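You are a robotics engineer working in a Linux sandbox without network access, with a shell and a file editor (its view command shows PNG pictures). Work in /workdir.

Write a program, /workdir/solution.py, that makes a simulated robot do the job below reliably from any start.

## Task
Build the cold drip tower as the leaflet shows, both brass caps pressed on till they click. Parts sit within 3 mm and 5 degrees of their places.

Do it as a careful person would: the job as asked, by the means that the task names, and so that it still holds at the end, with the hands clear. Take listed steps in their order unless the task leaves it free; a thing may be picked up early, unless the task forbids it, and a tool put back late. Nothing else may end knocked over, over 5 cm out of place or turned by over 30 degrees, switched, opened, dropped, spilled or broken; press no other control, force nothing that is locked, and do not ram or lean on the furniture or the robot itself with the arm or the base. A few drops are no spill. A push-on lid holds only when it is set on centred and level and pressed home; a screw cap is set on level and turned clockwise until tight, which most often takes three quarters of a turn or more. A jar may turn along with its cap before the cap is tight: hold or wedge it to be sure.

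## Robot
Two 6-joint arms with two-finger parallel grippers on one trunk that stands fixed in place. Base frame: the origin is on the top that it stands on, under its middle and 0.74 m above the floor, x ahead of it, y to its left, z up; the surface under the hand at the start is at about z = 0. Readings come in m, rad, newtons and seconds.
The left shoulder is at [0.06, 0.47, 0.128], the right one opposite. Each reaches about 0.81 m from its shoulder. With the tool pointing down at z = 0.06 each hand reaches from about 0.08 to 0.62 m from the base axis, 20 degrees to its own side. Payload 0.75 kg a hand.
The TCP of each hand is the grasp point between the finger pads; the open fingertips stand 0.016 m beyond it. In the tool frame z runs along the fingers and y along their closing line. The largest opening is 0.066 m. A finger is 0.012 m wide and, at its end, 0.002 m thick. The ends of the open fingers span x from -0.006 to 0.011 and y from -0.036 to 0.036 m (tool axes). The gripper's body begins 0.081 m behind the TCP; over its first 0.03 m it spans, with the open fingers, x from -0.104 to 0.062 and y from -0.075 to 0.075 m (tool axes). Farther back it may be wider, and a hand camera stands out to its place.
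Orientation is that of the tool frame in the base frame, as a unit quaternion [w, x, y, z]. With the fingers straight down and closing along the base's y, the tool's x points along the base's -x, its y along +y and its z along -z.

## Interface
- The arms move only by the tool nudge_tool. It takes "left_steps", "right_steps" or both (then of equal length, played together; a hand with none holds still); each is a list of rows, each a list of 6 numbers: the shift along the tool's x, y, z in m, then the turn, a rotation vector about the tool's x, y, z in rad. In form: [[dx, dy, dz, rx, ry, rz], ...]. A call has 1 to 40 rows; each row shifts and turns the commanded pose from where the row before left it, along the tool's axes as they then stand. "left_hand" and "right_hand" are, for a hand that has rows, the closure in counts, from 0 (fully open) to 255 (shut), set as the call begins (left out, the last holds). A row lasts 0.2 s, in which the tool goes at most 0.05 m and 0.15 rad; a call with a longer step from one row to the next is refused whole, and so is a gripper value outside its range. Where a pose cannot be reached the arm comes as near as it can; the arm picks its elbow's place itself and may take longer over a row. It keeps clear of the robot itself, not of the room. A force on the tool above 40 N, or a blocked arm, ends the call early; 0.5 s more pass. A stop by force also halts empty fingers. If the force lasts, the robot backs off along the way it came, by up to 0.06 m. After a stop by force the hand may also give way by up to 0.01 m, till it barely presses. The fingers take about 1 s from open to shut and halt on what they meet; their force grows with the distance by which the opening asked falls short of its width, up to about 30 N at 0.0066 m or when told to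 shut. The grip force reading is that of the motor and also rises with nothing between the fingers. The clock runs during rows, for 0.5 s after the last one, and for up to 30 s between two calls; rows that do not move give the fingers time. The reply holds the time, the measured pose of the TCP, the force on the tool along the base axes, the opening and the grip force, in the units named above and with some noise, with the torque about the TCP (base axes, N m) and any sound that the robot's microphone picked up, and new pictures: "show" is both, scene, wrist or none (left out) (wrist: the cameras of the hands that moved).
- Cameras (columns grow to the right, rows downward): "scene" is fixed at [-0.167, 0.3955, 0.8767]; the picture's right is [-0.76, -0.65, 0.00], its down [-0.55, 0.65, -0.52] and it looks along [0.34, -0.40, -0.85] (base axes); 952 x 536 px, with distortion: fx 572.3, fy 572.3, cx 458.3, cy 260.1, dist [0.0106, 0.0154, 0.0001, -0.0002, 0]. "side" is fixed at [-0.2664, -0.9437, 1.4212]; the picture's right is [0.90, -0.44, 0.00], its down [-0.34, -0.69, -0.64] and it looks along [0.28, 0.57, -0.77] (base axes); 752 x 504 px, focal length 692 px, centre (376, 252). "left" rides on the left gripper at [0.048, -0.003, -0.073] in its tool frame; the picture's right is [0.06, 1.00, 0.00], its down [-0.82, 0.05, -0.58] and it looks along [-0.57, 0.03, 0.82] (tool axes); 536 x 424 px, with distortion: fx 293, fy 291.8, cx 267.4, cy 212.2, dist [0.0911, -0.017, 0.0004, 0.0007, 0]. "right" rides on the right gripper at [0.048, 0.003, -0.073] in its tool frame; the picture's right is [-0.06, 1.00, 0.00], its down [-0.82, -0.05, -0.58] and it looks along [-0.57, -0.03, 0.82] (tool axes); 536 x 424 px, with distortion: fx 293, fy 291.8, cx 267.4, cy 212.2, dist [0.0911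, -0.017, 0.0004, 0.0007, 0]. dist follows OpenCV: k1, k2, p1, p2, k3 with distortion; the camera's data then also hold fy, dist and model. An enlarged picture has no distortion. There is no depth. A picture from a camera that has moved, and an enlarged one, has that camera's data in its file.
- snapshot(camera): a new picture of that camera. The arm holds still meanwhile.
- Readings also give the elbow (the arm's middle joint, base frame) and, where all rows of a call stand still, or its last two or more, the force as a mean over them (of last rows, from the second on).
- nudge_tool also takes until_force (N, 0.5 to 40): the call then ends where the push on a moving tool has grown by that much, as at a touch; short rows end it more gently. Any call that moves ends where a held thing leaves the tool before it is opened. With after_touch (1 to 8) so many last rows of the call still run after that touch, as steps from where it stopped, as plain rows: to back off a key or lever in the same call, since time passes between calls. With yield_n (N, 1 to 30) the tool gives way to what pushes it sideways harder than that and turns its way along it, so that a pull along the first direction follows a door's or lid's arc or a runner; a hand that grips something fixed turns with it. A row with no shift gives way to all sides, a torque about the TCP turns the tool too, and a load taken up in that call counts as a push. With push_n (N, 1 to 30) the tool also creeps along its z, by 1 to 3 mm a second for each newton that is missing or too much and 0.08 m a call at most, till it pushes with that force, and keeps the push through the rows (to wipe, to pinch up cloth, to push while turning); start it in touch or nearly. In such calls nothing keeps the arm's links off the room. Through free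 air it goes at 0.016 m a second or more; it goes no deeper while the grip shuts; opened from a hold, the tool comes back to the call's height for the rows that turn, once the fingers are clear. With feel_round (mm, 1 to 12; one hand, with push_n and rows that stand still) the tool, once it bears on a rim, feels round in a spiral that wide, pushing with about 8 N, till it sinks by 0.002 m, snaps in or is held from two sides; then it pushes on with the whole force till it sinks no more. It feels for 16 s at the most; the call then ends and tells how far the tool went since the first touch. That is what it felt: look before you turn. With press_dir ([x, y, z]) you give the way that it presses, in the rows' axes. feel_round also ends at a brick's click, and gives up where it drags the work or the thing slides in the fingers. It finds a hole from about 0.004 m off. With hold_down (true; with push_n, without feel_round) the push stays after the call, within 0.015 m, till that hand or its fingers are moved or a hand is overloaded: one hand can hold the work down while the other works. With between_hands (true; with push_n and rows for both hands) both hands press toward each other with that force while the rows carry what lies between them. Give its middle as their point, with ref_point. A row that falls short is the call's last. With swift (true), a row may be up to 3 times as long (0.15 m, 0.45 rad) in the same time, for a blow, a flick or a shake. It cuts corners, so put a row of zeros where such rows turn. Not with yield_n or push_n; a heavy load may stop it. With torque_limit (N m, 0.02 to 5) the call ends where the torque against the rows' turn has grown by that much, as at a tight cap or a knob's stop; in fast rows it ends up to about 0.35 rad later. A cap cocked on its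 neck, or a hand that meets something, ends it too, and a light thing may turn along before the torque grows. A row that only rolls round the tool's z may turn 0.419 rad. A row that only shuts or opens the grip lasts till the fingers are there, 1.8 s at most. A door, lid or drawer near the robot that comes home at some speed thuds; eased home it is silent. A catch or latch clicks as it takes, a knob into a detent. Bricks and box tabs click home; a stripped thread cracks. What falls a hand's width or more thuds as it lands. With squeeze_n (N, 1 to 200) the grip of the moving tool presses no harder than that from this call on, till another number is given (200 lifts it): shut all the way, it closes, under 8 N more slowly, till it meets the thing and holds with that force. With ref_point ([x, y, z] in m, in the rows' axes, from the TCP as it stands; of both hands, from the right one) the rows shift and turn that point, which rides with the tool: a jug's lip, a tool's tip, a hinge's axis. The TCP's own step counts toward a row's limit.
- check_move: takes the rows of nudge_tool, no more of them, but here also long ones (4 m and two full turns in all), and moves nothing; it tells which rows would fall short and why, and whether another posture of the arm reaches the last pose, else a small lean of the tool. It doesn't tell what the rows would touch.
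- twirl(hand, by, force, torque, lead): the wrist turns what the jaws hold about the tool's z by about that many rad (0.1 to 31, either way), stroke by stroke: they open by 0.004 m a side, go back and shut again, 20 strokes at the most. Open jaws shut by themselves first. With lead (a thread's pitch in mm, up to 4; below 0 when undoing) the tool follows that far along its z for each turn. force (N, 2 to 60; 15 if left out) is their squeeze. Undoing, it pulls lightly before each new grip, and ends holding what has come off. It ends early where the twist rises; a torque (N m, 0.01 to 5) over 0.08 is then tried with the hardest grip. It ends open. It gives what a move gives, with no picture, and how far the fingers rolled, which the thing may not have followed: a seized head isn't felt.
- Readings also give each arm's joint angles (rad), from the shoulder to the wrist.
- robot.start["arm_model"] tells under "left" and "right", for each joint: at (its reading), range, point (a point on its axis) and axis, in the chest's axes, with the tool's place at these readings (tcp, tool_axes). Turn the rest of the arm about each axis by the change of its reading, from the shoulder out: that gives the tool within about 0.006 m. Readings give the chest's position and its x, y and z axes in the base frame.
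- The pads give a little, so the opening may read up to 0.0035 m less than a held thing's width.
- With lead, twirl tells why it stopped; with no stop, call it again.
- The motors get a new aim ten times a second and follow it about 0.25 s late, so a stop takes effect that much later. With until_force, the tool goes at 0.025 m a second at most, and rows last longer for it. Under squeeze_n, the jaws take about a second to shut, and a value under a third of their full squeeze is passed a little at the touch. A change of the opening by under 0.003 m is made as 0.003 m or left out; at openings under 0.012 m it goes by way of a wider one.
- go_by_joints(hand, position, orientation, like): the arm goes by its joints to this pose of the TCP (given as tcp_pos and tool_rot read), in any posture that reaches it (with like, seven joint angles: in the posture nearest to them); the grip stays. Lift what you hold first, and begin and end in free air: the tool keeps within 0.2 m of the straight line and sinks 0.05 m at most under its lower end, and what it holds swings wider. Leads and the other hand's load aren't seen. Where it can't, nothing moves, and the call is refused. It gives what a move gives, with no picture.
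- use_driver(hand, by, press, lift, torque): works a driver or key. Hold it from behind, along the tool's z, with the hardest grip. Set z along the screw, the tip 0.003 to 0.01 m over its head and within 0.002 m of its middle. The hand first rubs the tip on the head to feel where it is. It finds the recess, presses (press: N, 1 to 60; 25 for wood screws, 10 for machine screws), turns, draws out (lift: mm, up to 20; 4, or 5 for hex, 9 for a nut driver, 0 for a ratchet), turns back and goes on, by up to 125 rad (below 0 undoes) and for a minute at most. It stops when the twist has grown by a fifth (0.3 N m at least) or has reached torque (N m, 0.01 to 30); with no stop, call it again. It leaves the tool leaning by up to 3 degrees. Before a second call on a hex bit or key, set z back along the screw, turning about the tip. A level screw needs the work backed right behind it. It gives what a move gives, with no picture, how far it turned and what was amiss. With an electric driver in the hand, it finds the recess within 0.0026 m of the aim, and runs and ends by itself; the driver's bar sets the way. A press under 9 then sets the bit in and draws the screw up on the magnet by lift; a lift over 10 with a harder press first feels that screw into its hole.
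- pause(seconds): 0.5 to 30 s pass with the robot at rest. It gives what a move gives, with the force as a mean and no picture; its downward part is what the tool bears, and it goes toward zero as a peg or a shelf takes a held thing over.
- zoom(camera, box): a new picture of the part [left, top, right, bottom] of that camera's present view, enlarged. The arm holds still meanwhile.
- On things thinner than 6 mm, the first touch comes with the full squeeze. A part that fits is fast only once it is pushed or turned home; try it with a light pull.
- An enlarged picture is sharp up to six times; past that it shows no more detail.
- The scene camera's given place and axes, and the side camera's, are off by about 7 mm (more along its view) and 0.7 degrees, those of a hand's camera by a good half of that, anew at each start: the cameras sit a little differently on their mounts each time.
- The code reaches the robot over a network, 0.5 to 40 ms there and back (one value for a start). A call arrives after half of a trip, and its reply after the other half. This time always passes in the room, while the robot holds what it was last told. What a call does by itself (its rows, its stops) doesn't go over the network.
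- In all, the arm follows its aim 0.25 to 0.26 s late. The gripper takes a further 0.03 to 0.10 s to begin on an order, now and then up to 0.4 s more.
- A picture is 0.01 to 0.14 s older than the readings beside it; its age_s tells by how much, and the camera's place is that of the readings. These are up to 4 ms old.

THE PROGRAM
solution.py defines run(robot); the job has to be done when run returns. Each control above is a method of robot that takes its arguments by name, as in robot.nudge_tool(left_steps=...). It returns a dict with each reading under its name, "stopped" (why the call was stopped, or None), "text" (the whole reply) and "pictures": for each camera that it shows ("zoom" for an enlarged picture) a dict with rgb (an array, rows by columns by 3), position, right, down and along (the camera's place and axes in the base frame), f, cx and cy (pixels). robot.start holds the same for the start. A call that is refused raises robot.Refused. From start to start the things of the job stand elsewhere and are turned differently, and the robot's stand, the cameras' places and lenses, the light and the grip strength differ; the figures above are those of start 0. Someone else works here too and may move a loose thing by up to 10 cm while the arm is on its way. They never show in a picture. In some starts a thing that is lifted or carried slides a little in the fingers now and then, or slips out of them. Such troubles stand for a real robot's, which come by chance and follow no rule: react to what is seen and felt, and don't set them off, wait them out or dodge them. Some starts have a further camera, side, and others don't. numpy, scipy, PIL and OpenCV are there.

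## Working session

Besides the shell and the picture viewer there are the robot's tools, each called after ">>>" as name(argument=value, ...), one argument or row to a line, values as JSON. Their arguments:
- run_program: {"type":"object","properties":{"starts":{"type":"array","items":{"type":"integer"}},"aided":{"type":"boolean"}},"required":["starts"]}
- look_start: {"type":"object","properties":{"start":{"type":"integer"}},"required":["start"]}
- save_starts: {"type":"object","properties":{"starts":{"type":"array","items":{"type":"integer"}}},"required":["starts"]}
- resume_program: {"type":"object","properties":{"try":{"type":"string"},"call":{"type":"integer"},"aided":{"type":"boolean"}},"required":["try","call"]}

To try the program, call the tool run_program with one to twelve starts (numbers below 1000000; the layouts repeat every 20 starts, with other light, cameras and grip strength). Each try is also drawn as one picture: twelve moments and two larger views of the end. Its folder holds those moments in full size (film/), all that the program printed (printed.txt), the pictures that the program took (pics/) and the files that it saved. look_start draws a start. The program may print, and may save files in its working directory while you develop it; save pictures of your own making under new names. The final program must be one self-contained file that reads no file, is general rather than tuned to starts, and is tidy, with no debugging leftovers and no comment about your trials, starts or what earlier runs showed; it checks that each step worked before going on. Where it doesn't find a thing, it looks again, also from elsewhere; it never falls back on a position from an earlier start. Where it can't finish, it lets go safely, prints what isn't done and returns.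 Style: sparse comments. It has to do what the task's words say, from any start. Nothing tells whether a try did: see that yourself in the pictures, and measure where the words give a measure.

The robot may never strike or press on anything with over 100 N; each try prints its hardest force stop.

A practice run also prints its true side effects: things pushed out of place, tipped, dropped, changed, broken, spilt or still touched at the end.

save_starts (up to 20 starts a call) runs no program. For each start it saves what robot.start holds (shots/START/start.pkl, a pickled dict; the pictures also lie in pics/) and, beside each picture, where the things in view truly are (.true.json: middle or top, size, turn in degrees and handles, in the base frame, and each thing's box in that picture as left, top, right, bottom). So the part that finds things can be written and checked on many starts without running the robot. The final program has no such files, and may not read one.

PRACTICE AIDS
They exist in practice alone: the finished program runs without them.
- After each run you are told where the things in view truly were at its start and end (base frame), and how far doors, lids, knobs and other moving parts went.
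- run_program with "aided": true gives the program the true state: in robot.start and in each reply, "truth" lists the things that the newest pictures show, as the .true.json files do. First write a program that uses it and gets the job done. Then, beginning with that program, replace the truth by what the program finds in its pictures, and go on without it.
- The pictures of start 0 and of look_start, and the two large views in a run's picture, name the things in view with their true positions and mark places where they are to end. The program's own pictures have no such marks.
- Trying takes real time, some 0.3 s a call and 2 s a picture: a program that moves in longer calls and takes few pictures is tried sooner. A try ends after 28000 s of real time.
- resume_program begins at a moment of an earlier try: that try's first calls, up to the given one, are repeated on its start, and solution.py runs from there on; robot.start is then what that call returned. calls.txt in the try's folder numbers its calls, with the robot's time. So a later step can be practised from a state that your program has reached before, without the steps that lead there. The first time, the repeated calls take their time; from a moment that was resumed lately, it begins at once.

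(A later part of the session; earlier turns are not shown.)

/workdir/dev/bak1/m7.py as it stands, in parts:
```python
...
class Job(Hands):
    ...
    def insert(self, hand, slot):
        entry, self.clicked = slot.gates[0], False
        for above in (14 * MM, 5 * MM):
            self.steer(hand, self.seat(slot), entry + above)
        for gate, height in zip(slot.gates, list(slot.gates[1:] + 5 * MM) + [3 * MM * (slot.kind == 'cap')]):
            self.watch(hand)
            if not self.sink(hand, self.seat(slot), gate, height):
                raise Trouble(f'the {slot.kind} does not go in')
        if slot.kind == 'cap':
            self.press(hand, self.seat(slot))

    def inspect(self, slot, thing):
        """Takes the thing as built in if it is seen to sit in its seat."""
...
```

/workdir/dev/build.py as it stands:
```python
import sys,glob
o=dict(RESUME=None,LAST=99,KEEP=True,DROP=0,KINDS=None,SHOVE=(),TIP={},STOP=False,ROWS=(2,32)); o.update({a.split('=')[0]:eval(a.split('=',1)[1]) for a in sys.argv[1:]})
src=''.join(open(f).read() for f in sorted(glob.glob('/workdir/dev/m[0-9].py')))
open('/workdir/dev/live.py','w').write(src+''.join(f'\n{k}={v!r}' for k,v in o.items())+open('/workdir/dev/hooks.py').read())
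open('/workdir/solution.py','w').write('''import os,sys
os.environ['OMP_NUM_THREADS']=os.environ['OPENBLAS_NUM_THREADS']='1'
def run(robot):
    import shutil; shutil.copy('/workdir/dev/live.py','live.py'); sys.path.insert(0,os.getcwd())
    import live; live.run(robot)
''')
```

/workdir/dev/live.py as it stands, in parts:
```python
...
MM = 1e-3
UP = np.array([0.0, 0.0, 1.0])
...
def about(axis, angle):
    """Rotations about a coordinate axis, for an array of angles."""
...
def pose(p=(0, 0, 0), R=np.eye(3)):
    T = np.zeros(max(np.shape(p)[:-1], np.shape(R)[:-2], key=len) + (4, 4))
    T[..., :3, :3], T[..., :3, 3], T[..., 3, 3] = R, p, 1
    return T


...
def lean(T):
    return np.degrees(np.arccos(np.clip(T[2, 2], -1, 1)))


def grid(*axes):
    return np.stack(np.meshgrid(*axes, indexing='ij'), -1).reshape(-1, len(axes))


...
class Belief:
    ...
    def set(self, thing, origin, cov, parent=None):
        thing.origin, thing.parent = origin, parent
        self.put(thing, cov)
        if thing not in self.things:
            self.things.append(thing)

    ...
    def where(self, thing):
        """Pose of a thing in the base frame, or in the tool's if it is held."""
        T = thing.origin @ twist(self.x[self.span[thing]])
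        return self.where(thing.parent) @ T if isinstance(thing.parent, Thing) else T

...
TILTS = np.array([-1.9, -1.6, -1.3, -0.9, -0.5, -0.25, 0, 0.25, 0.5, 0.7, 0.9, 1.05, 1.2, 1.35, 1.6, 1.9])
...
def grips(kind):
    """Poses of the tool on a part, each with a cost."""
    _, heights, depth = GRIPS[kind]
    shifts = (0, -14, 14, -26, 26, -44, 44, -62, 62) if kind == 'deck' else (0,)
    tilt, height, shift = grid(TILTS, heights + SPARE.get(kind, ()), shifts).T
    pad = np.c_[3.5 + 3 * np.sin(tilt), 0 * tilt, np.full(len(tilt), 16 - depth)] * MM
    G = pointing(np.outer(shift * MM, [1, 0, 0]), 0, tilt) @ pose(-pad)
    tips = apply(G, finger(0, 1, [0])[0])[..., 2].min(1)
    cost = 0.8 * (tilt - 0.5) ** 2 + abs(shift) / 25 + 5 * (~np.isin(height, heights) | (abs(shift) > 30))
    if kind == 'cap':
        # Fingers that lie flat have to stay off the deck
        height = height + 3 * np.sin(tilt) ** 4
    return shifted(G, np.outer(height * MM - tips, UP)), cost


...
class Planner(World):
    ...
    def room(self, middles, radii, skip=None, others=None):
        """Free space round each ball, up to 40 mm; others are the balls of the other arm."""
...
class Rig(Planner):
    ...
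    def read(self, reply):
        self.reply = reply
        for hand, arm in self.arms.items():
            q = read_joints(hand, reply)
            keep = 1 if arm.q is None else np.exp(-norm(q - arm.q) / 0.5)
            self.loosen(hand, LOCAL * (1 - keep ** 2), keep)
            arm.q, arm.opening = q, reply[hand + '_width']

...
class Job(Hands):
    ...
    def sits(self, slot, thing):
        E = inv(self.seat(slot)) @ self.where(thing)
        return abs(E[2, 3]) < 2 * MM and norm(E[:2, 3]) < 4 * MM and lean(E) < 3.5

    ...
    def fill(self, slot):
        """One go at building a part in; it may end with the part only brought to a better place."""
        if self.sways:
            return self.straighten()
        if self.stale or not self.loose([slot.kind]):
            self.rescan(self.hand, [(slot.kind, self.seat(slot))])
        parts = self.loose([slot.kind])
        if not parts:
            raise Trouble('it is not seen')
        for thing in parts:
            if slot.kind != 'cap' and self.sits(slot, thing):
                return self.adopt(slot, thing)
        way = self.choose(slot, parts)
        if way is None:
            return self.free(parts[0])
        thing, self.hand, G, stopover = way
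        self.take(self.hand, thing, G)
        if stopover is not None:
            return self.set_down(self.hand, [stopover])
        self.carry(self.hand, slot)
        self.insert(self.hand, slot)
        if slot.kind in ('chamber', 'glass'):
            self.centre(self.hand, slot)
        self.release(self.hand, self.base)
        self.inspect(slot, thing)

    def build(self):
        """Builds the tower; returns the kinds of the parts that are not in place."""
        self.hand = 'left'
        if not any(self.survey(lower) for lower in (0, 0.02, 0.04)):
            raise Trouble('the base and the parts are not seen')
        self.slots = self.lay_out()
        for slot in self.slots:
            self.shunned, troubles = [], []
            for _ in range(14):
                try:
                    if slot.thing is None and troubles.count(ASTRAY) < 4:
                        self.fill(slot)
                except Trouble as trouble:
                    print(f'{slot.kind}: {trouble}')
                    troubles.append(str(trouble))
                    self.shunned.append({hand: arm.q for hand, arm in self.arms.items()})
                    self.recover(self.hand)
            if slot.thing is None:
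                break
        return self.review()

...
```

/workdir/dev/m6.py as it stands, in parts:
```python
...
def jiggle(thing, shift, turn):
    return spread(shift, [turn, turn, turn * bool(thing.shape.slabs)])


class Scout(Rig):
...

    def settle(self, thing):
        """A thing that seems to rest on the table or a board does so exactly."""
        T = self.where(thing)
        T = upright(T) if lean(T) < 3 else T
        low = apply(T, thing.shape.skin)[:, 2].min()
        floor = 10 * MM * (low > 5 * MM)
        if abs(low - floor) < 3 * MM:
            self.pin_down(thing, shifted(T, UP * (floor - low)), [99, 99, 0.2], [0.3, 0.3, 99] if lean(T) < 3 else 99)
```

>>> run_program(
  starts=[120,122,123,125,129,132,134,136],
)

```text
start 120: the program ran to its end; ended at 1430 s after 752 calls; force stops 0; side effects: none; picture: runs/049_start120/film.png
truly, at the start (base frame, m): drip tower base middle [0.186, -0.062, 0.017], turned -9.0 degrees; long dark post middle [0.318, 0.33, 0.064], turned -90.0 degrees; short pale post middle [0.318, -0.31, 0.057], turned -90.0 degrees; wooden deck middle [0.386, 0.265, 0.015], turned -90.0 degrees; long dark post middle [0.318, 0.27, 0.064], turned -90.0 degrees; short pale post middle [0.318, -0.37, 0.057], turned -90.0 degrees; wooden deck middle [0.384, -0.233, 0.015], turned 88.0 degrees; glass carafe middle [0.327, 0.099, 0.037], turned 5.0 degrees; white carafe lid middle [0.176, 0.228, 0.017], turned 79.0 degrees; amber coffee chamber middle [0.212, 0.351, 0.037], turned 123.0 degrees; filter plunger middle [0.244, 0.196, 0.037], turned -97.0 degrees; black chamber lid middle [0.124, 0.298, 0.007], turned -166.0 degrees; blue water glass middle [0.218, -0.22, 0.04], turned -90.0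 degrees; drip needle middle [0.291, -0.225, 0.051], turned -32.0 degrees; blue lid middle [0.241, -0.34, 0.017], turned -90.0 degrees; brass cap middle [0.399, 0.105, 0.011], turned 115.0 degrees
truly, at the end (base frame, m): drip tower base middle [0.186, -0.062, 0.017], turned -9.0 degrees; long dark post middle [0.257, -0.073, 0.074], turned -145.0 degrees; short pale post middle [0.299, -0.375, 0.056], turned 81.0 degrees; wooden deck middle [0.273, -0.306, 0.034], turned -54.0 degrees; long dark post middle [0.115, -0.051, 0.074], turned 107.0 degrees; short pale post middle [0.213, -0.26, 0.053], turned 156.0 degrees; wooden deck middle [0.186, -0.062, 0.109], turned 171.0 degrees; glass carafe middle [0.187, -0.062, 0.044], turned 12.0 degrees; white carafe lid middle [0.187, -0.062, 0.075], turned -108.0 degrees; amber coffee chamber middle [0.185, -0.061, 0.129], turned -53.0 degrees; filter plunger middle [0.184, -0.061, 0.145], turned -98.0 degrees; black chamber lid middle [0.185, -0.062, 0.157], turned -101.0 degrees; blue water glass middle [0.244, -0.444, 0.029], turned -172.0 degrees; drip needle middle [0.263, -0.23, 0.04], turned -47.0 degrees; blue lid middle [0.237, -0.347, 0.017], turned -89.0 degrees; brass cap middle [0.324, -0.357, 0.024], turned 135.0 degrees
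white lid: the white lid is not where it was
cap: dropped
cap: dropped
cap: the cap is not where it was
needle: the tower is not where it was
needle: the tower is not where it was
needle: the tower is not where it was
needle: the tower is not where it was
Not in place: pale post, pale post, deck, cap, cap, glass, needle, blue lid

start 122: the program ran to its end; ended at 1023 s after 592 calls; force stops 0; side effects: none; picture: runs/049_start122/film.png
truly, at the start (base frame, m): drip tower base middle [0.234, -0.057, 0.017], turned 147.0 degrees; long dark post middle [0.368, 0.28, 0.064], turned -90.0 degrees; short pale post middle [0.368, -0.36, 0.057], turned -90.0 degrees; wooden deck middle [0.436, 0.215, 0.015], turned -90.0 degrees; long dark post middle [0.368, 0.22, 0.064], turned -90.0 degrees; short pale post middle [0.368, -0.42, 0.057], turned -90.0 degrees; wooden deck middle [0.436, -0.355, 0.015], turned -90.0 degrees; glass carafe middle [0.363, 0.12, 0.04], turned -90.0 degrees; white carafe lid middle [0.229, 0.103, 0.017], turned 13.0 degrees; amber coffee chamber middle [0.257, 0.371, 0.024], turned -4.0 degrees; filter plunger middle [0.293, 0.195, 0.037], turned -90.0 degrees; black chamber lid middle [0.144, 0.214, 0.007], turned 154.0 degrees; blue water glass middle [0.147, -0.211, 0.03], turned -31.0 degrees; drip needle middle [0.384, -0.21, 0.051], turned -134.0 degrees; blue lid middle [0.302, -0.444, 0.017], turned 1.0 degrees; brass cap middle [0.381, 0.04, 0.01], turned 7.0 degrees
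truly, at the end (base frame, m): drip tower base middle [0.234, -0.057, 0.017], turned 147.0 degrees; long dark post middle [0.294, -0.096, 0.074], turned -149.0 degrees; short pale post middle [0.173, -0.019, 0.161], turned 27.0 degrees; wooden deck middle [0.234, -0.057, 0.109], turned -33.0 degrees; long dark post middle [0.173, -0.019, 0.074], turned 165.0 degrees; short pale post middle [0.294, -0.097, 0.161], turned -44.0 degrees; wooden deck middle [0.234, -0.058, 0.189], turned -33.0 degrees; glass carafe middle [0.235, -0.057, 0.044], turned -141.0 degrees; white carafe lid middle [0.235, -0.058, 0.075], turned -2.0 degrees; amber coffee chamber middle [0.235, -0.058, 0.129], turned 129.0 degrees; filter plunger middle [0.235, -0.057, 0.145], turned -161.0 degrees; black chamber lid middle [0.235, -0.058, 0.157], turned -142.0 degrees; blue water glass middle [0.235, -0.057, 0.212], turned -114.0 degrees; drip needle middle [0.234, -0.057, 0.219], turned -18.0 degrees; blue lid middle [0.302, -0.444, 0.017], turned 1.0 degrees; brass cap middle [0.173, -0.019, 0.205], turned 27.0 degrees
cap: dropped
cap: dropped
needle: the tower is not where it was

start 123: the program ran to its end; ended at 3469 s after 1312 calls; force stops 0; side effects: none; picture: runs/049_start123/film.png
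truly, at the start (base frame, m): drip tower base middle [0.338, -0.024, 0.017], turned -44.0 degrees; long dark post middle [0.368, 0.33, 0.064], turned -90.0 degrees; short pale post middle [0.368, -0.31, 0.057], turned -90.0 degrees; wooden deck middle [0.436, 0.265, 0.015], turned -90.0 degrees; long dark post middle [0.368, 0.27, 0.064], turned -90.0 degrees; short pale post middle [0.368, -0.37, 0.057], turned -90.0 degrees; wooden deck middle [0.474, -0.383, 0.014], turned -60.0 degrees; glass carafe middle [0.337, 0.146, 0.04], turned 26.0 degrees; white carafe lid middle [0.253, 0.17, 0.017], turned -90.0 degrees; amber coffee chamber middle [0.303, 0.43, 0.024], turned 1.0 degrees; filter plunger middle [0.293, 0.245, 0.037], turned -90.0 degrees; black chamber lid middle [0.182, 0.236, 0.009], turned -118.0 degrees; blue water glass middle [0.163, -0.144, 0.03], turned 116.0 degrees; drip needle middle [0.261, -0.411, 0.041], turned -54.0 degrees; blue lid middle [0.296, -0.224, 0.017], turned -118.0 degrees; brass cap middle [0.436, 0.142, 0.021], turned -90.0 degrees
truly, at the end (base frame, m): drip tower base middle [0.338, -0.024, 0.017], turned -44.0 degrees; long dark post middle [0.286, 0.027, 0.074], turned -130.0 degrees; short pale post middle [0.22, -0.108, 0.021], turned -18.0 degrees; wooden deck middle [0.144, -0.116, 0.028], turned -15.0 degrees; long dark post middle [0.39, -0.073, 0.074], turned -141.0 degrees; short pale post middle [0.081, -0.069, 0.021], turned -13.0 degrees; wooden deck middle [0.338, -0.023, 0.109], turned 136.0 degrees; glass carafe middle [0.338, -0.022, 0.044], turned 19.0 degrees; white carafe lid middle [0.338, -0.022, 0.075], turned -128.0 degrees; amber coffee chamber middle [0.338, -0.023, 0.129], turned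 152.0 degrees; filter plunger middle [0.339, -0.023, 0.145], turned -165.0 degrees; black chamber lid middle [0.339, -0.022, 0.157], turned 15.0 degrees; blue water glass middle [0.379, 0.296, 0.041], turned -30.0 degrees; drip needle middle [0.135, -0.065, 0.01], turned 65.0 degrees; blue lid middle [0.296, -0.224, 0.017], turned -119.0 degrees; brass cap middle [0.07, -0.111, 0.031], turned -172.0 degrees
cap: dropped
cap: the cap is not where it was
cap: dropped
needle: the move was cut short: stopped in row 6 (right hand): the held thing left the tool; the commanded pose is now the measured one
needle: the tower is not where it was
needle: it is not seen
needle: it is not seen
needle: it is not seen
needle: it is not seen
needle: it is not seen
needle: it is not seen
needle: it is not seen
needle: it is not seen
needle: it is not seen
Not in place: pale post, deck, cap, cap, glass, needle, blue lid

start 125: the program ran to its end; ended at 925 s after 564 calls; force stops 0; side effects: none; picture: runs/049_start125/film.png
truly, at the start (base frame, m): drip tower base middle [0.305, -0.037, 0.017], turned 89.0 degrees; long dark post middle [0.368, 0.33, 0.064], turned -90.0 degrees; short pale post middle [0.368, -0.31, 0.057], turned -90.0 degrees; wooden deck middle [0.436, 0.265, 0.015], turned -90.0 degrees; long dark post middle [0.368, 0.27, 0.064], turned -90.0 degrees; short pale post middle [0.368, -0.37, 0.057], turned -90.0 degrees; wooden deck middle [0.481, -0.398, 0.011], turned 60.0 degrees; glass carafe middle [0.363, 0.17, 0.04], turned -90.0 degrees; white carafe lid middle [0.258, 0.132, 0.017], turned 47.0 degrees; amber coffee chamber middle [0.228, 0.431, 0.024], turned 0.0 degrees; filter plunger middle [0.308, 0.312, 0.037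], turned -25.0 degrees; black chamber lid middle [0.183, 0.304, 0.009], turned -45.0 degrees; blue water glass middle [0.173, -0.142, 0.03], turned -64.0 degrees; drip needle middle [0.337, -0.232, 0.051], turned -11.0 degrees; blue lid middle [0.263, -0.404, 0.017], turned 134.0 degrees; brass cap middle [0.436, 0.142, 0.021], turned -90.0 degrees
truly, at the end (base frame, m): drip tower base middle [0.305, -0.037, 0.017], turned 89.0 degrees; long dark post middle [0.306, 0.035, 0.074], turned -113.0 degrees; short pale post middle [0.305, 0.035, 0.161], turned -22.0 degrees; wooden deck middle [0.305, -0.037, 0.109], turned -91.0 degrees; long dark post middle [0.303, -0.109, 0.074], turned -153.0 degrees; short pale post middle [0.302, -0.109, 0.161], turned -50.0 degrees; wooden deck middle [0.305, -0.036, 0.189], turned 89.0 degrees; glass carafe middle [0.305, -0.038, 0.044], turned -102.0 degrees; white carafe lid middle [0.306, -0.038, 0.075], turned 16.0 degrees; amber coffee chamber middle [0.305, -0.037, 0.129], turned -152.0 degrees; filter plunger middle [0.305, -0.038, 0.145], turned -82.0 degrees; black chamber lid middle [0.305, -0.037, 0.157], turned 71.0 degrees; blue water glass middle [0.305, -0.035, 0.212], turned -120.0 degrees; drip needle middle [0.306, -0.035, 0.219], turned 2.0 degrees; blue lid middle [0.263, -0.404, 0.017], turned 134.0 degrees; brass cap middle [0.305, 0.035, 0.205], turned -120.0 degrees
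cap: dropped
cap: dropped
needle: the tower is not where it was

start 129: the program ran to its end; ended at 918 s after 559 calls; force stops 0; side effects: none; picture: runs/049_start129/film.png
truly, at the start (base frame, m): drip tower base middle [0.255, -0.027, 0.017], turned 46.0 degrees; long dark post middle [0.368, 0.33, 0.064], turned -90.0 degrees; short pale post middle [0.366, -0.307, 0.057], turned -88.0 degrees; wooden deck middle [0.436, 0.265, 0.015], turned -90.0 degrees; long dark post middle [0.368, 0.27, 0.064], turned -90.0 degrees; short pale post middle [0.368, -0.367, 0.057], turned -88.0 degrees; wooden deck middle [0.434, -0.3, 0.015], turned -88.0 degrees; glass carafe middle [0.355, 0.134, 0.04], turned -172.0 degrees; white carafe lid middle [0.225, 0.268, 0.017], turned -36.0 degrees; amber coffee chamber middle [0.306, 0.43, 0.024], turned 175.0 degrees; filter plunger middle [0.233, 0.348, 0.037], turned 84.0 degrees; black chamber lid middle [0.146, 0.263, 0.007], turned -65.0 degrees; blue water glass middle [0.263, -0.22, 0.04], turned -88.0 degrees; drip needle middle [0.381, -0.167, 0.051], turned 175.0 degrees; blue lid middle [0.282, -0.348, 0.017], turned 167.0 degrees; brass cap middle [0.331, 0.231, 0.021], turned 46.0 degrees
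truly, at the end (base frame, m): drip tower base middle [0.255, -0.027, 0.017], turned 46.0 degrees; long dark post middle [0.304, 0.025, 0.074], turned -123.0 degrees; short pale post middle [0.204, -0.078, 0.161], turned -33.0 degrees; wooden deck middle [0.254, -0.026, 0.109], turned -134.0 degrees; long dark post middle [0.205, -0.078, 0.074], turned 173.0 degrees; short pale post middle [0.304, 0.026, 0.161], turned -66.0 degrees; wooden deck middle [0.255, -0.026, 0.189], turned -134.0 degrees; glass carafe middle [0.256, -0.028, 0.044], turned 169.0 degrees; white carafe lid middle [0.256, -0.028, 0.075], turned -17.0 degrees; amber coffee chamber middle [0.254, -0.027, 0.129], turned -19.0 degrees; filter plunger middle [0.255, -0.028, 0.145], turned -28.0 degrees; black chamber lid middle [0.255, -0.027, 0.157], turned 34.0 degrees; blue water glass middle [0.255, -0.027, 0.212], turned -64.0 degrees; drip needle middle [0.254, -0.027, 0.219], turned -91.0 degrees; blue lid middle [0.282, -0.347, 0.017], turned 167.0 degrees; brass cap middle [0.304, 0.026, 0.205], turned 67.0 degrees
cap: dropped
cap: dropped
needle: the tower is not where it was

start 132: the program ran to its end; ended at 1009 s after 597 calls; force stops 0; side effects: none; picture: runs/049_start132/film.png
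truly, at the start (base frame, m): drip tower base middle [0.285, 0.033, 0.017], turned -93.0 degrees; long dark post middle [0.368, 0.38, 0.064], turned -90.0 degrees; short pale post middle [0.368, -0.26, 0.057], turned -90.0 degrees; wooden deck middle [0.436, 0.315, 0.015], turned -90.0 degrees; long dark post middle [0.368, 0.32, 0.064], turned -90.0 degrees; short pale post middle [0.368, -0.32, 0.057], turned -90.0 degrees; wooden deck middle [0.436, -0.255, 0.015], turned -90.0 degrees; glass carafe middle [0.363, 0.22, 0.04], turned -90.0 degrees; white carafe lid middle [0.215, 0.269, 0.017], turned -179.0 degrees; amber coffee chamber middle [0.266, 0.475, 0.024], turned -180.0 degrees; filter plunger middle [0.294, 0.179, 0.037], turned 102.0 degrees; black chamber lid middle [0.233, 0.335, 0.017], turned -90.0 degrees; blue water glass middle [0.162, -0.026, 0.03], turned 179.0 degrees; drip needle middle [0.36, -0.166, 0.051], turned -171.0 degrees; blue lid middle [0.304, -0.361, 0.015], turned -149.0 degrees; brass cap middle [0.289, 0.232, 0.021], turned 169.0 degrees
truly, at the end (base frame, m): drip tower base middle [0.285, 0.033, 0.017], turned -93.0 degrees; long dark post middle [0.281, -0.039, 0.074], turned -136.0 degrees; short pale post middle [0.281, -0.038, 0.161], turned -68.0 degrees; wooden deck middle [0.285, 0.033, 0.189], turned -93.0 degrees; long dark post middle [0.288, 0.105, 0.074], turned -128.0 degrees; short pale post middle [0.287, 0.105, 0.161], turned -80.0 degrees; wooden deck middle [0.285, 0.034, 0.109], turned 88.0 degrees; glass carafe middle [0.285, 0.032, 0.044], turned -110.0 degrees; white carafe lid middle [0.286, 0.032, 0.075], turned -167.0 degrees; amber coffee chamber middle [0.284, 0.033, 0.129], turned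 31.0 degrees; filter plunger middle [0.285, 0.033, 0.145], turned 81.0 degrees; black chamber lid middle [0.284, 0.033, 0.157], turned 149.0 degrees; blue water glass middle [0.284, 0.035, 0.212], turned 159.0 degrees; drip needle middle [0.285, 0.035, 0.219], turned -96.0 degrees; blue lid middle [0.304, -0.362, 0.015], turned -149.0 degrees; brass cap middle [0.287, 0.105, 0.205], turned 161.0 degrees
deck: the deck is not where it was
cap: dropped
cap: dropped
needle: the tower is not where it was

start 134: the program ran to its end; ended at 1638 s after 902 calls; force stops 0; side effects: none; picture: runs/049_start134/film.png
truly, at the start (base frame, m): drip tower base middle [0.23, -0.007, 0.017], turned -99.0 degrees; long dark post middle [0.368, 0.33, 0.064], turned -90.0 degrees; short pale post middle [0.368, -0.31, 0.057], turned -90.0 degrees; wooden deck middle [0.465, 0.315, 0.015], turned 109.0 degrees; long dark post middle [0.368, 0.27, 0.064], turned -90.0 degrees; short pale post middle [0.368, -0.37, 0.057], turned -90.0 degrees; wooden deck middle [0.436, -0.305, 0.015], turned -90.0 degrees; glass carafe middle [0.363, 0.17, 0.04], turned -90.0 degrees; white carafe lid middle [0.191, 0.24, 0.013], turned 72.0 degrees; amber coffee chamber middle [0.305, 0.428, 0.024], turned -3.0 degrees; filter plunger middle [0.307, 0.258, 0.037], turned -172.0 degrees; black chamber lid middle [0.216, 0.327, 0.017], turned -126.0 degrees; blue water glass middle [0.177, -0.158, 0.03], turned 89.0 degrees; drip needle middle [0.278, -0.393, 0.051], turned -95.0 degrees; blue lid middle [0.267, -0.294, 0.017], turned -124.0 degrees; brass cap middle [0.306, 0.162, 0.021], turned 151.0 degrees
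truly, at the end (base frame, m): drip tower base middle [0.229, -0.008, 0.017], turned -99.0 degrees; long dark post middle [0.24, 0.063, 0.074], turned -131.0 degrees; short pale post middle [0.217, -0.078, 0.161], turned -57.0 degrees; wooden deck middle [0.228, -0.007, 0.109], turned 81.0 degrees; long dark post middle [0.217, -0.079, 0.074], turned -172.0 degrees; short pale post middle [0.24, 0.063, 0.161], turned -45.0 degrees; wooden deck middle [0.229, -0.008, 0.189], turned -100.0 degrees; glass carafe middle [0.229, -0.009, 0.044], turned -121.0 degrees; white carafe lid middle [0.229, -0.009, 0.075], turned 177.0 degrees; amber coffee chamber middle [0.228, -0.008, 0.129], turned 55.0 degrees; filter plunger middle [0.228, -0.008, 0.145], turned 153.0 degrees; black chamber lid middle [0.228, -0.008, 0.157], turned -68.0 degrees; blue water glass middle [0.177, -0.158, 0.03], turned 89.0 degrees; drip needle middle [0.278, -0.393, 0.051], turned -95.0 degrees; blue lid middle [0.267, -0.294, 0.017], turned -124.0 degrees; brass cap middle [0.302, 0.073, 0.011], turned 26.0 degrees
cap: dropped
cap: dropped
cap: it does not go in
cap: it does not go in
cap: it does not go in
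cap: it does not go in
cap: it does not go in
cap: it does not go in
cap: it does not go in
cap: it does not go in
cap: it does not go in
cap: it does not go in
cap: it does not go in
cap: the move was cut short: stopped in row 6 (left hand): the held thing left the tool; the commanded pose is now the measured one
Not in place: cap, glass, needle, blue lid

start 136: the program ran to its end; ended at 1047 s after 623 calls; force stops 0; side effects: none; picture: runs/049_start136/film.png
truly, at the start (base frame, m): drip tower base middle [0.306, -0.084, 0.017], turned 179.0 degrees; long dark post middle [0.368, 0.33, 0.064], turned -90.0 degrees; short pale post middle [0.368, -0.31, 0.057], turned -90.0 degrees; wooden deck middle [0.436, 0.265, 0.015], turned -90.0 degrees; long dark post middle [0.368, 0.27, 0.064], turned -90.0 degrees; short pale post middle [0.368, -0.37, 0.057], turned -90.0 degrees; wooden deck middle [0.462, -0.38, 0.015], turned -60.0 degrees; glass carafe middle [0.379, 0.124, 0.04], turned -32.0 degrees; white carafe lid middle [0.226, 0.141, 0.017], turned -125.0 degrees; amber coffee chamber middle [0.293, 0.325, 0.037], turned -90.0 degrees; filter plunger middle [0.293, 0.245, 0.037], turned -90.0 degrees; black chamber lid middle [0.189, 0.285, 0.013], turned -53.0 degrees; blue water glass middle [0.141, -0.044, 0.03], turned -47.0 degrees; drip needle middle [0.295, -0.394, 0.051], turned 167.0 degrees; blue lid middle [0.268, -0.33, 0.017], turned -90.0 degrees; brass cap middle [0.371, 0.236, 0.021], turned -87.0 degrees
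truly, at the end (base frame, m): drip tower base middle [0.306, -0.084, 0.017], turned 179.0 degrees; long dark post middle [0.378, -0.086, 0.074], turned -103.0 degrees; short pale post middle [0.234, -0.082, 0.161], turned -52.0 degrees; wooden deck middle [0.306, -0.084, 0.189], turned -1.0 degrees; long dark post middle [0.234, -0.083, 0.074], turned -125.0 degrees; short pale post middle [0.378, -0.086, 0.161], turned -62.0 degrees; wooden deck middle [0.306, -0.085, 0.109], turned 179.0 degrees; glass carafe middle [0.306, -0.083, 0.044], turned -34.0 degrees; white carafe lid middle [0.306, -0.083, 0.075], turned -121.0 degrees; amber coffee chamber middle [0.306, -0.084, 0.129], turned -82.0 degrees; filter plunger middle [0.306, -0.084, 0.145], turned -74.0 degrees; black chamber lid middle [0.306, -0.084, 0.157], turned 69.0 degrees; blue water glass middle [0.307, -0.084, 0.212], turned 0.0 degrees; drip needle middle [0.307, -0.084, 0.219], turned 60.0 degrees; blue lid middle [0.267, -0.33, 0.017], turned -90.0 degrees; brass cap middle [0.234, -0.082, 0.205], turned -86.0 degrees
white lid: the white lid is not where it was
cap: dropped
cap: dropped
glass: the left arm finds no free way
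needle: the tower is not where it was
```

```bash
cd /workdir; for d in runs/049_*; do echo "== $d"; sed -n '/FILL 11/,$p' $d/log.txt | grep -E "take .* cap|pressed|TROUBLE|SWAY|TIPPED|NOT ST|FREE|Traceback|Error" | cut -c1-110; done; grep -c "NOT ST" runs/049_*/log.txt
```

```text
== runs/049_start120
 take right cap at [327.7 -173.8 10.5] lean 0 tilt 0.50
  TROUBLE dropped
 take right cap at [336.6 -159.2 10.1] lean 0 tilt 0.50
   pressed True [0.4 0.3 0.5]
 take right cap at [401.2 103.2 0.1] lean 0 tilt 0.70
  TROUBLE dropped
 FREE cap [423.5 79.4 13.0] [0.4 0.9 -0.3]
  TROUBLE the cap is not where it was
 take left cap at [427.6 88.5 0.1] lean 0 tilt 0.70
   pressed True [-0.5 -0.1 -0.7]
  TIPPED BY HOOK [-0.0 -1.0 -0.0] 514
  NOT STANDING
  TROUBLE the tower is not where it was
  SWAY ('[-0.3 -49.3 -3.6]', np.float64(25.5))
  SWAY None
  NOT STANDING
  TROUBLE the tower is not where it was
  SWAY None
  NOT STANDING
  TROUBLE the tower is not where it was
  SWAY None
  NOT STANDING
  TROUBLE the tower is not where it was
== runs/049_start122
 take right cap at [331.7 -310.1 10.4] lean 0 tilt 0.50
  TROUBLE dropped
 take left cap at [378.8 54.4 9.6] lean 88 tilt 1.35
   pressed True [-0.0 -0.7 0.4]
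 FREE cap [317.4 -148.7 0.0] [-0.0 0.0 1.0]
 take right cap at [340.8 -138.1 0.1] lean 0 tilt 0.25
  TROUBLE dropped
 take right cap at [378.9 -148.9 -0.0] lean 0 tilt 0.25
   pressed True [-0.4 0.0 0.3]
  TIPPED BY HOOK [-0.0 -1.0 -0.0] 483
  NOT STANDING
  TROUBLE the tower is not where it was
  SWAY ('[-0.6 -43.6 -2.4]', np.float64(21.3))
  SWAY None
== runs/049_start123
 take left cap at [433.6 143.2 10.3] lean 0 tilt 0.50
  TROUBLE dropped
 take left cap at [423.8 145.2 9.9] lean 0 tilt 0.50
  TROUBLE the cap is not where it was
 take left cap at [440.1 234.0 9.7] lean 0 tilt 0.50
   pressed True [1.6 -0.4 -2.9]
 take right cap at [363.3 -264.9 10.1] lean 0 tilt 0.50
  TROUBLE dropped
 take right cap at [380.3 -166.4 10.0] lean 0 tilt 0.50
   pressed True [0.3 0.9 -2.4]
  TIPPED BY HOOK [-0.0 -1.0 -0.0] 513
  TROUBLE the move was cut short: stopped in row 6 (right hand): the held thing left the tool; the commanded p
  NOT STANDING
  TROUBLE the tower is not where it was
  SWAY ('[-0.3 40.8 -2.4]', np.float64(19.5))
  SWAY None
  TROUBLE it is not seen
  TROUBLE it is not seen
  TROUBLE it is not seen
  TROUBLE it is not seen
  TROUBLE it is not seen
  TROUBLE it is not seen
  TROUBLE it is not seen
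  TROUBLE it is not seen
  TROUBLE it is not seen
== runs/049_start125
 take left cap at [436.8 138.2 10.1] lean 0 tilt 0.50
  TROUBLE dropped
 take left cap at [447.7 114.8 9.9] lean 0 tilt 0.50
   pressed True [-0.2 -0.7 -0.1]
 take right cap at [290.8 -191.7 10.3] lean 0 tilt 0.50
  TROUBLE dropped
 take right cap at [250.1 -258.7 20.0] lean 90 tilt 1.20
   pressed True [2.0 -2.5 1.3]
  TIPPED BY HOOK [-0.0 -1.0 -0.0] 454
  NOT STANDING
  TROUBLE the tower is not where it was
  SWAY ('[-0.3 -48.9 -3.9]', np.float64(25.7))
  SWAY None
== runs/049_start129
 take right cap at [320.8 -177.9 10.4] lean 0 tilt 0.25
  TROUBLE dropped
 take right cap at [308.4 -151.9 10.1] lean 0 tilt 0.25
   pressed True [0.8 -2.3 -0.3]
 take left cap at [326.4 233.2 10.5] lean 0 tilt 0.50
  TROUBLE dropped
 take left cap at [324.3 232.4 10.1] lean 0 tilt 0.50
   pressed True [-0.0 -2.9 0.6]
  TIPPED BY HOOK [-0.0 -1.0 -0.0] 448
  NOT STANDING
  TROUBLE the tower is not where it was
  SWAY ('[0.6 -48.0 -3.6]', np.float64(25.1))
  SWAY None
== runs/049_start132
 take left cap at [286.2 235.3 10.3] lean 0 tilt 0.50
  TROUBLE dropped
 take right cap at [328.9 -211.5 10.2] lean 0 tilt 0.50
   pressed True [-0.5 0.4 0.5]
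 take left cap at [343.4 348.0 10.0] lean 0 tilt 0.25
  TROUBLE dropped
 take left cap at [342.9 348.7 9.9] lean 0 tilt 0.25
   pressed True [-0.7 -1.7 0.5]
  TIPPED BY HOOK [-0.0 -1.0 -0.0] 487
  NOT STANDING
  TROUBLE the tower is not where it was
  SWAY ('[1.0 -48.0 -3.9]', np.float64(24.7))
  SWAY None
== runs/049_start134
 take left cap at [304.2 165.6 10.3] lean 0 tilt 0.25
  TROUBLE dropped
 take right cap at [333.4 -207.5 10.2] lean 0 tilt 0.50
   pressed True [-1.3 0.2 0.4]
 FREE cap [299.0 107.0 9.2] [-0.9 -0.4 0.0]
 take left cap at [330.4 79.7 9.6] lean 90 tilt 1.90
  TROUBLE dropped
 take left cap at [303.1 81.5 5.5] lean 6 tilt 0.70
  TROUBLE it does not go in
 take left cap at [306.4 82.9 5.8] lean 0 tilt 0.70
  TROUBLE it does not go in
 take left cap at [308.4 83.5 6.2] lean 1 tilt 0.70
  TROUBLE it does not go in
 take left cap at [309.6 83.9 6.4] lean 2 tilt 0.70
  TROUBLE it does not go in
 take left cap at [309.3 84.4 6.3] lean 2 tilt 0.90
  TROUBLE it does not go in
 take left cap at [309.8 84.7 6.5] lean 2 tilt 0.70
  TROUBLE it does not go in
 take right cap at [310.8 83.2 7.0] lean 2 tilt 0.70
  TROUBLE it does not go in
 take right cap at [310.9 81.8 5.9] lean 1 tilt 0.70
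  TROUBLE it does not go in
 take left cap at [310.8 81.5 6.7] lean 2 tilt 0.90
  TROUBLE it does not go in
 take left cap at [310.9 82.5 7.0] lean 1 tilt 0.90
  TROUBLE it does not go in
 take left cap at [310.2 82.4 6.9] lean 1 tilt 0.50
  TROUBLE it does not go in
 take left cap at [300.5 79.1 4.0] lean 22 tilt 0.50
  TROUBLE the move was cut short: stopped in row 6 (left hand): the held thing left the tool; the commanded po
== runs/049_start136
 take right cap at [351.1 -183.0 10.5] lean 0 tilt 0.50
  TROUBLE dropped
 take right cap at [343.2 -157.8 10.2] lean 0 tilt 0.70
   pressed True [1.3 0.6 0.2]
 take left cap at [373.0 236.2 10.4] lean 0 tilt 0.50
  TROUBLE dropped
 take left cap at [378.2 238.4 10.2] lean 0 tilt 0.50
   pressed True [0.3 -0.1 0.4]
  TROUBLE the left arm finds no free way
  TIPPED BY HOOK [-0.0 -1.0 -0.0] 516
  NOT STANDING
  TROUBLE the tower is not where it was
  SWAY ('[-0.0 -31.5 -1.0]', np.float64(11.4))
  SWAY None
runs/049_start120/log.txt:4
runs/049_start122/log.txt:1
runs/049_start123/log.txt:1
runs/049_start125/log.txt:1
runs/049_start129/log.txt:1
runs/049_start132/log.txt:1
runs/049_start134/log.txt:0
runs/049_start136/log.txt:1
```

```bash
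cd /workdir; sed -n '/TIPPED/,$p' runs/049_start120/log.txt | grep -vE "find|probe" | cut -c1-170 | head -42 | tail -30; echo ======; sed -n '/take left cap at \[330/,$p' runs/049_start134/log.txt | grep -E "find|probe|DROP|rescanned|cap0" | cut -c1-200 | head -20; echo; grep -h "pressed True" runs/03[0-9]*/log.txt runs/02[5-9]*/log.txt | sed 's/.*\[//; s/\]//' | awk '{r=sqrt($1*$1+$2*$2); n++; if(r>2)a++; if($3<-2)b++} END{print n,a,b}'
```

```text
    glide gap [0.5 -1.8 -1.0] [-0.0 -0.1 -0.2] F [0.1 0.6 -2.2] dq [-3.4 -3.7 6.5 -3.2 -3.5 2.1] q [0.9 -0.5 2.2 -0.1 1.0 0.5] cmd-q [-3.9 -27.6 -14.4 3.7 5.4 -5.4]
  STRAIGHTEN
  look 135 c540 t942  l:deck0.12 l:blackl0.16 l:glass0.07 l:chambe0.07 l:plunge0.10 l:palepo0.07 l:palepo0.03 l:cap0.21 l:cap0.12
  look 136 c542 t944  l:peg0.04 l:peg0.19 l:deck0.14 l:deck0.09 l:blackl0.15 l:glass0.04 l:chambe0.06 l:plunge0.02 l:needle0.14 l:palepo0.09 l:cap0.10 l:cap0.08
  look 137 c544 t949  l:deck0.19 l:deck0.07 l:blackl0.14 l:darkpo0.20 l:glass0.08 l:chambe0.05 l:plunge0.22 l:needle0.53 l:palepo0.01 l:cap0.22 l:cap0.04
  look 138 c547 t958  r:deck0.08 r:deck0.15 r:blackl0.04 r:glass0.04 r:chambe0.05 r:plunge0.02 r:palepo0.12 r:cap0.01 r:cap0.01
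  look 139 c549 t961  r:deck0.12 r:deck0.03 r:blackl0.06 r:glass0.03 r:plunge0.01 r:cap0.01 r:cap0.02
  look 140 c551 t966  r:deck0.07 r:deck0.15 r:blackl0.11 r:darkpo0.15 r:darkpo0.09 r:glass0.08 r:chambe0.07 r:plunge0.08 r:palepo0.04 r:palepo0.07 r:whitel0.11 r:cap0.02 
    match 0.54 [180.4 -112.2 179.9] 25.5
    match 0.37 [173.6 -111.0 179.7] 25.3
  SWAY ('[-0.3 -49.3 -3.6]', np.float64(25.5))
   !! 552 nudge_tool None ['heard: thud']
    glide gap [1.0 -0.5 1.4] [0.3 0.1 -0.2] F [0.0 -0.7 2.2] dq [-6.5 -3.1 -0.2 6.5 3.0 -4.2] q [0.9 -0.5 2.4 0.9 0.6 -1.2] cmd-q [-0.9 -1.8 2.1 10.6 -2.6 -7.7]
    glide gap [1.7 0.0 -0.2] [0.0 0.1 0.3] F [0.1 1.8 -2.8] dq [-10.3 5.5 -2.7 11.5 6.7 -17.8] q [0.9 -0.5 2.2 0.7 0.9 -0.9] cmd-q [-12.2 -21.8 -18.7 7.2 13.0 -8.5]
  straightened by right
  STRAIGHTEN
  look 141 c559 t993  l:deck0.05 l:glass0.06 l:palepo0.01 l:palepo0.08 l:cap0.08 l:cap0.01
  look 142 c561 t995  l:peg0.12 l:deck0.09 l:glass0.05 l:needle0.03 l:palepo0.07 l:cap0.09 l:cap0.00
  look 143 c563 t1001  l:deck0.07 l:glass0.03 l:needle0.09 l:palepo0.08 l:cap0.03 l:cap0.02
  look 144 c566 t1010  r:deck0.08 r:glass0.04 r:plunge0.19 r:palepo0.03 r:cap0.01 r:cap0.01
  look 145 c568 t1013  r:deck0.04 r:glass0.02 r:cap0.01 r:cap0.01
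  look 146 c570 t1016  r:glass0.10 r:palepo0.02 r:palepo0.10 r:cap0.24 r:cap0.09
  SWAY None
  straightened by right
 RESCAN []
  look 147 c573 t1028  r:peg0.08
  look 148 c575 t1032  r:peg0.13 r:peg0.01
  look 149 c577 t1036  r:peg0.06 r:peg0.03 r:needle0.04 r:palepo0.07
  look 150 c579 t1038  r:deck0.09 r:glass0.01 r:needle0.08 r:palepo0.01 r:cap0.10
  look 151 c581 t1040  r:deck0.03 r:palepo0.06 r:cap0.07
======
  look 110 c432 t818  l:cap0.42
  look 111 c434 t821  l:cap0.48
  DROP cap [331.7 77.8 43.1] call 440
  look 114 c450 t848  l:cap0.44
  look 115 c452 t850  l:cap0.57
  look 116 c454 t852  l:cap0.34 l:carafe0.25
  look 119 c460 t864  l:cap0.48
    probe cap 0.18 ('[217.5 -71.5 186.9]', 21)
    find cap 0.89 ('[303.1 80.9 4.3]', 7)
 rescanned; missing [] [('blue lid', '[265.4 -290.4 9.4]', 1), ('glass', '[175.4 -154.5 0.6]', 0), ('needle', '[276.7 -389.4 10.3]', 0), ('cap', '[303.1 81.5 5.5]', 6)]
  look 123 c468 t878  l:cap0.48
  look 124 c470 t880  l:cap0.47
  look 125 c477 t894  inhand [19.1 -0.2 18.5] ax [-49.1 0.9 -29.6] off [-7.0 -1.3 51.0] [17.8 3.3] l:cap0.21 r:cap0.33
  look 126 c481 t898  inhand [18.2 0.5 20.6] ax [-48.5 1.5 -30.5] off [1.2 0.9 17.1] [-1.4 0.7] l:cap0.25 r:cap0.11
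  look 127 c486 t905  inhand [18.3 0.4 20.2] ax [-48.3 1.6 -30.7] off [-0.2 0.8 16.8] [-1.0 -0.1] l:cap0.23 r:cap0.16
  look 128 c493 t921  inhand [18.0 0.4 23.0] ax [-48.5 1.3 -30.6] off [1.3 1.1 81.7] [0.4 0.3] l:cap0.22
  look 129 c495 t926  inhand [17.8 0.4 23.5] ax [-48.1 1.2 -31.2] l:glass0.11 l:cap0.20
  look 130 c501 t934  l:peg0.16 l:darkpo0.20 l:cap0.39
  look 131 c505 t942  l:cap0.47
  look 132 c507 t945  l:cap0.47

53 6 
```

```bash
cd /workdir/runs/049_start134; python3 - <<'E'
import cv2,numpy as np
a=[cv2.imread(f'l{k}.jpg') for k in (123,124,126)]
def c(im,x,y): return cv2.resize(im[y:y+240,x:x+300],None,fx=1.6,fy=1.6,interpolation=cv2.INTER_CUBIC)
cv2.imwrite('/tmp/a.jpg',np.hstack([c(a[0],250,60),c(a[1],250,100),c(a[2],250,130)]),[1,90])
E
cd /workdir; grep -h "take .* cap" -A2 runs/049_start12[259]/log.txt runs/049_start13[26]/log.txt | grep -oE "[lr]:cap0\.[0-9]+" | tr '\n' ' '; echo; grep -h "inhand" runs/049_start12[0259]/log.txt runs/049_start13[26]/log.txt | grep " off " | grep -oE "[lr]:cap0\.[0-9]+" | tr '\n' ' '; grep -n "flip" dev/m2.py
```

```text
r:cap0.67 r:cap0.62 l:cap0.49 l:cap0.68 r:cap0.98 r:cap0.98 l:cap0.62 l:cap0.68 r:cap0.75 r:cap0.58 r:cap0.52 r:cap0.43 r:cap0.67 r:cap0.68 r:cap0.65 l:cap0.61 l:cap0.69 l:cap0.67 l:cap0.59 r:cap0.76 r:cap0.67 l:cap0.69 l:cap0.66 l:cap0.74 l:cap0.67 r:cap0.70 r:cap0.50 r:cap0.61 r:cap0.58 r:cap0.62 r:cap0.57 l:cap0.78 l:cap0.74 l:cap0.65 
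l:cap0.70 r:cap0.36 r:cap0.48 l:cap0.61 r:cap0.50 r:cap0.54 l:cap0.48 r:cap0.70 l:cap0.45 r:cap0.68 l:cap0.13 l:cap0.05 l:cap0.03 l:cap0.00 l:cap0.08 l:cap0.03 l:cap0.36 r:cap0.61 l:cap0.37 r:cap0.75 l:cap0.81 r:cap0.63 l:cap0.73 r:cap0.69 l:cap0.14 l:cap0.08 l:cap0.46 r:cap0.63 l:cap0.51 r:cap0.62 l:cap0.65 r:cap0.53 r:cap0.49 l:cap0.55 r:cap0.66 r:cap0.56 l:cap0.07 l:cap0.02 r:cap0.11 l:cap0.10 l:cap0.10 l:cap0.11 l:cap0.19 l:cap0.46 r:cap0.45 l:cap0.42 r:cap0.46 l:cap0.43 r:cap0.84 l:cap0.48 r:cap0.74 r:cap0.72 l:cap0.01 l:cap0.09 r:cap0.11 r:cap0.25 r:cap0.24 l:cap0.73 r:cap0.51 r:cap0.47 l:cap0.51 r:cap0.56 l:cap0.49 r:cap0.45 l:cap0.03 l:cap0.10 l:cap0.01 l:cap0.07 l:cap0.63 r:cap0.64 r:cap0.46 l:cap0.67 r:cap0.59 r:cap0.48 l:cap0.50 r:cap0.72 l:cap0.49 r:cap0.63 l:cap0.02 l:cap0.04 r:cap0.13 51:    def flip(self):
```

View /tmp/a.jpg

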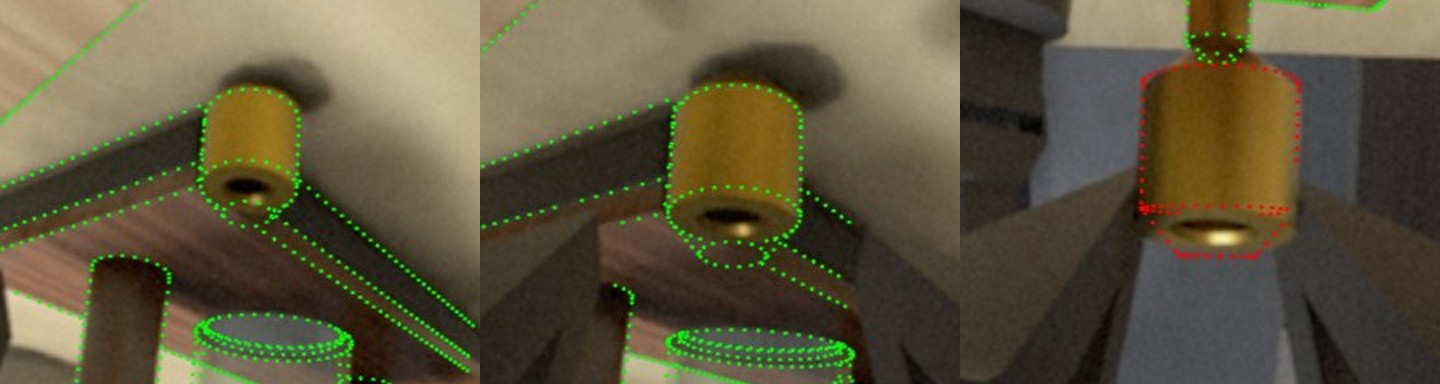

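```bash
cd /workdir/dev; python3 - <<'E'
def sub(f,a,b):
    s=open(f).read(); assert s.count(a)==1,(f,a,s.count(a)); open(f,'w').write(s.replace(a,b))
sub('m4.py',"""    tilt, height, shift = grid(TILTS, heights""","""    tilts = np.r_[TILTS, -2.3, 2.3] if kind == 'cap' else TILTS
    tilt, height, shift = grid(tilts, heights""")
sub('m6.py',"""    def settle(self, thing):""","""    def mind_cone(self, cap):
        \"\"\"A cap that seems to hover upright is standing on its cone.\"\"\"
        T = self.where(cap)
        if lean(T) < 15 and 4 * MM < self.room(T[None, :3, 3], 0, cap)[0] < 9 * MM:
            self.set(cap, T @ pose(UP * 16 * MM, about(0, np.pi)), jiggle(cap, 1.5, 3))

    def settle(self, thing):""")
sub('m7.py',"""            if slot.kind != 'cap' and self.sits(slot, thing):
                return""","""            if slot.kind == 'cap':
                self.mind_cone(thing)
            elif self.sits(slot, thing):
                return""")
E
grep -n "FILL 12" ../runs/049_start134/log.txt; grep -B3 "take left cap at \[303" ../runs/049_start134/log.txt | cut -c1-60; python3 build.py KEEP=False "RESUME=('/workdir/runs/049_start134/state12.pkl',466,1)" LAST=13; python3 -c "import live"; rm -f log.txt; sed -i 's/for _ in range(14):/for _ in range(7):/' live.py
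```

```text
277:FILL 12 cap call 400 cpu 203
    probe cap 0.18 ('[217.5 -71.5 186.9]', 21)
    find cap 0.89 ('[303.1 80.9 4.3]', 7)
 rescanned; missing [] [('blue lid', '[265.4 -290.4 9.4]', 1
 take left cap at [303.1 81.5 5.5] lean 6 tilt 0.70
```

>>> resume_program(
  try="049_start134",
  call=466,
)

```text
start 134: the program ran to its end; ended at 1112 s after 106 calls; force stops 0; side effects: none; picture: runs/050_start134/film.png
truly, at the start (base frame, m): drip tower base middle [0.23, -0.007, 0.017], turned -99.0 degrees; long dark post middle [0.368, 0.33, 0.064], turned -90.0 degrees; short pale post middle [0.368, -0.31, 0.057], turned -90.0 degrees; wooden deck middle [0.465, 0.315, 0.015], turned 109.0 degrees; long dark post middle [0.368, 0.27, 0.064], turned -90.0 degrees; short pale post middle [0.368, -0.37, 0.057], turned -90.0 degrees; wooden deck middle [0.436, -0.305, 0.015], turned -90.0 degrees; glass carafe middle [0.363, 0.17, 0.04], turned -90.0 degrees; white carafe lid middle [0.191, 0.24, 0.013], turned 72.0 degrees; amber coffee chamber middle [0.305, 0.428, 0.024], turned -3.0 degrees; filter plunger middle [0.307, 0.258, 0.037], turned -172.0 degrees; black chamber lid middle [0.216, 0.327, 0.017], turned -126.0 degrees; blue water glass middle [0.177, -0.158, 0.03], turned 89.0 degrees; drip needle middle [0.278, -0.393, 0.051], turned -95.0 degrees; blue lid middle [0.267, -0.294, 0.017], turned -124.0 degrees; brass cap middle [0.306, 0.162, 0.021], turned 151.0 degrees
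truly, at the end (base frame, m): drip tower base middle [0.23, -0.007, 0.017], turned -99.0 degrees; long dark post middle [0.242, 0.064, 0.074], turned -132.0 degrees; short pale post middle [0.218, -0.078, 0.161], turned -59.0 degrees; wooden deck middle [0.23, -0.006, 0.109], turned 80.0 degrees; long dark post middle [0.218, -0.078, 0.074], turned -172.0 degrees; short pale post middle [0.243, 0.064, 0.161], turned -47.0 degrees; wooden deck middle [0.23, -0.007, 0.189], turned -100.0 degrees; glass carafe middle [0.23, -0.008, 0.044], turned -121.0 degrees; white carafe lid middle [0.231, -0.008, 0.075], turned 177.0 degrees; amber coffee chamber middle [0.23, -0.007, 0.129], turned 55.0 degrees; filter plunger middle [0.229, -0.007, 0.145], turned 152.0 degrees; black chamber lid middle [0.229, -0.007, 0.157], turned -68.0 degrees; blue water glass middle [0.177, -0.158, 0.03], turned 89.0 degrees; drip needle middle [0.278, -0.393, 0.051], turned -95.0 degrees; blue lid middle [0.267, -0.294, 0.017], turned -124.0 degrees; brass cap middle [0.218, -0.078, 0.205], turned -25.0 degrees
cap: the cap is not where it was
cap: the move was cut short: stopped in row 12 (left hand): the held thing left the tool; the commanded pose is now the measured one
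```

```bash
cd /workdir; grep -vE "glide gap|steer|stir|  look|tcp-seat" $(ls -d runs/*start134 | tail -1)/log.txt | cut -c1-200 | head -50
```

```text
 FREE cap [299.0 107.0 9.2] [-0.9 -0.4 0.0]
  shove 9 8.2 left middle [288.8 102.8 9.4] stroke [96.6 -25.9 0.0]
  shove from left [271.4 107.4 13.3] [-0.3 -0.6 -0.7]
  TROUBLE the cap is not where it was
 RESCAN ['cap']
    probe cap 0.24 ('[216.8 -76.0 180.6]', 4)
    find cap 0.95 ('[303.7 80.9 5.0]', 4)
 rescanned; missing [] [('blue lid', '[265.4 -290.7 9.5]', 1), ('glass', '[175.4 -154.7 0.7]', 0), ('needle', '[276.6 -389.7 10.4]', 0), ('cap', '[303.3 81.5 5.6]', 5)]
 take left cap at [304.5 81.1 21.5] lean 175 tilt 2.30
  gripped width 18.4 force 27.1 inhand [-1.9 0.0 11.1] ax [42.6 -0.0 38.3]
 take left cap at [401.7 356.5 19.3] lean 90 tilt 1.05
  gripped width 18.7 force 27.0 inhand [16.1 0.0 15.6] ax [-49.6 -0.0 -28.7]
   !! 522 nudge_tool stopped in row 12 (left hand): the held thing left the tool; the commanded pose is now the measured one ['heard: thud', 'stopped in row 12 (left hand): the held thing left the too
  TROUBLE the move was cut short: stopped in row 12 (left hand): the held thing left the tool; the commanded pose is now
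 RESCAN ['cap']
    probe cap 0.00 ('[227.4 -76.9 178.0]', 25)
    find cap 0.86 ('[423.7 231.0 19.3]', 86)
 rescanned; missing [] [('blue lid', '[265.4 -290.6 9.4]', 1), ('glass', '[175.2 -154.8 1.0]', 0), ('needle', '[276.7 -389.7 10.4]', 0), ('cap', '[423.9 231.4 20.0]', 92)]
 take left cap at [423.9 231.4 20.0] lean 92 tilt 1.20
  gripped width 18.7 force 26.6 inhand [15.5 0.0 14.2] ax [-53.5 -0.0 -20.6]
   !! 566 nudge_tool None ['heard: snap']
   pressed True [-0.3 0.2 -0.1]
FILL 13 glass call 572 cpu 85
```

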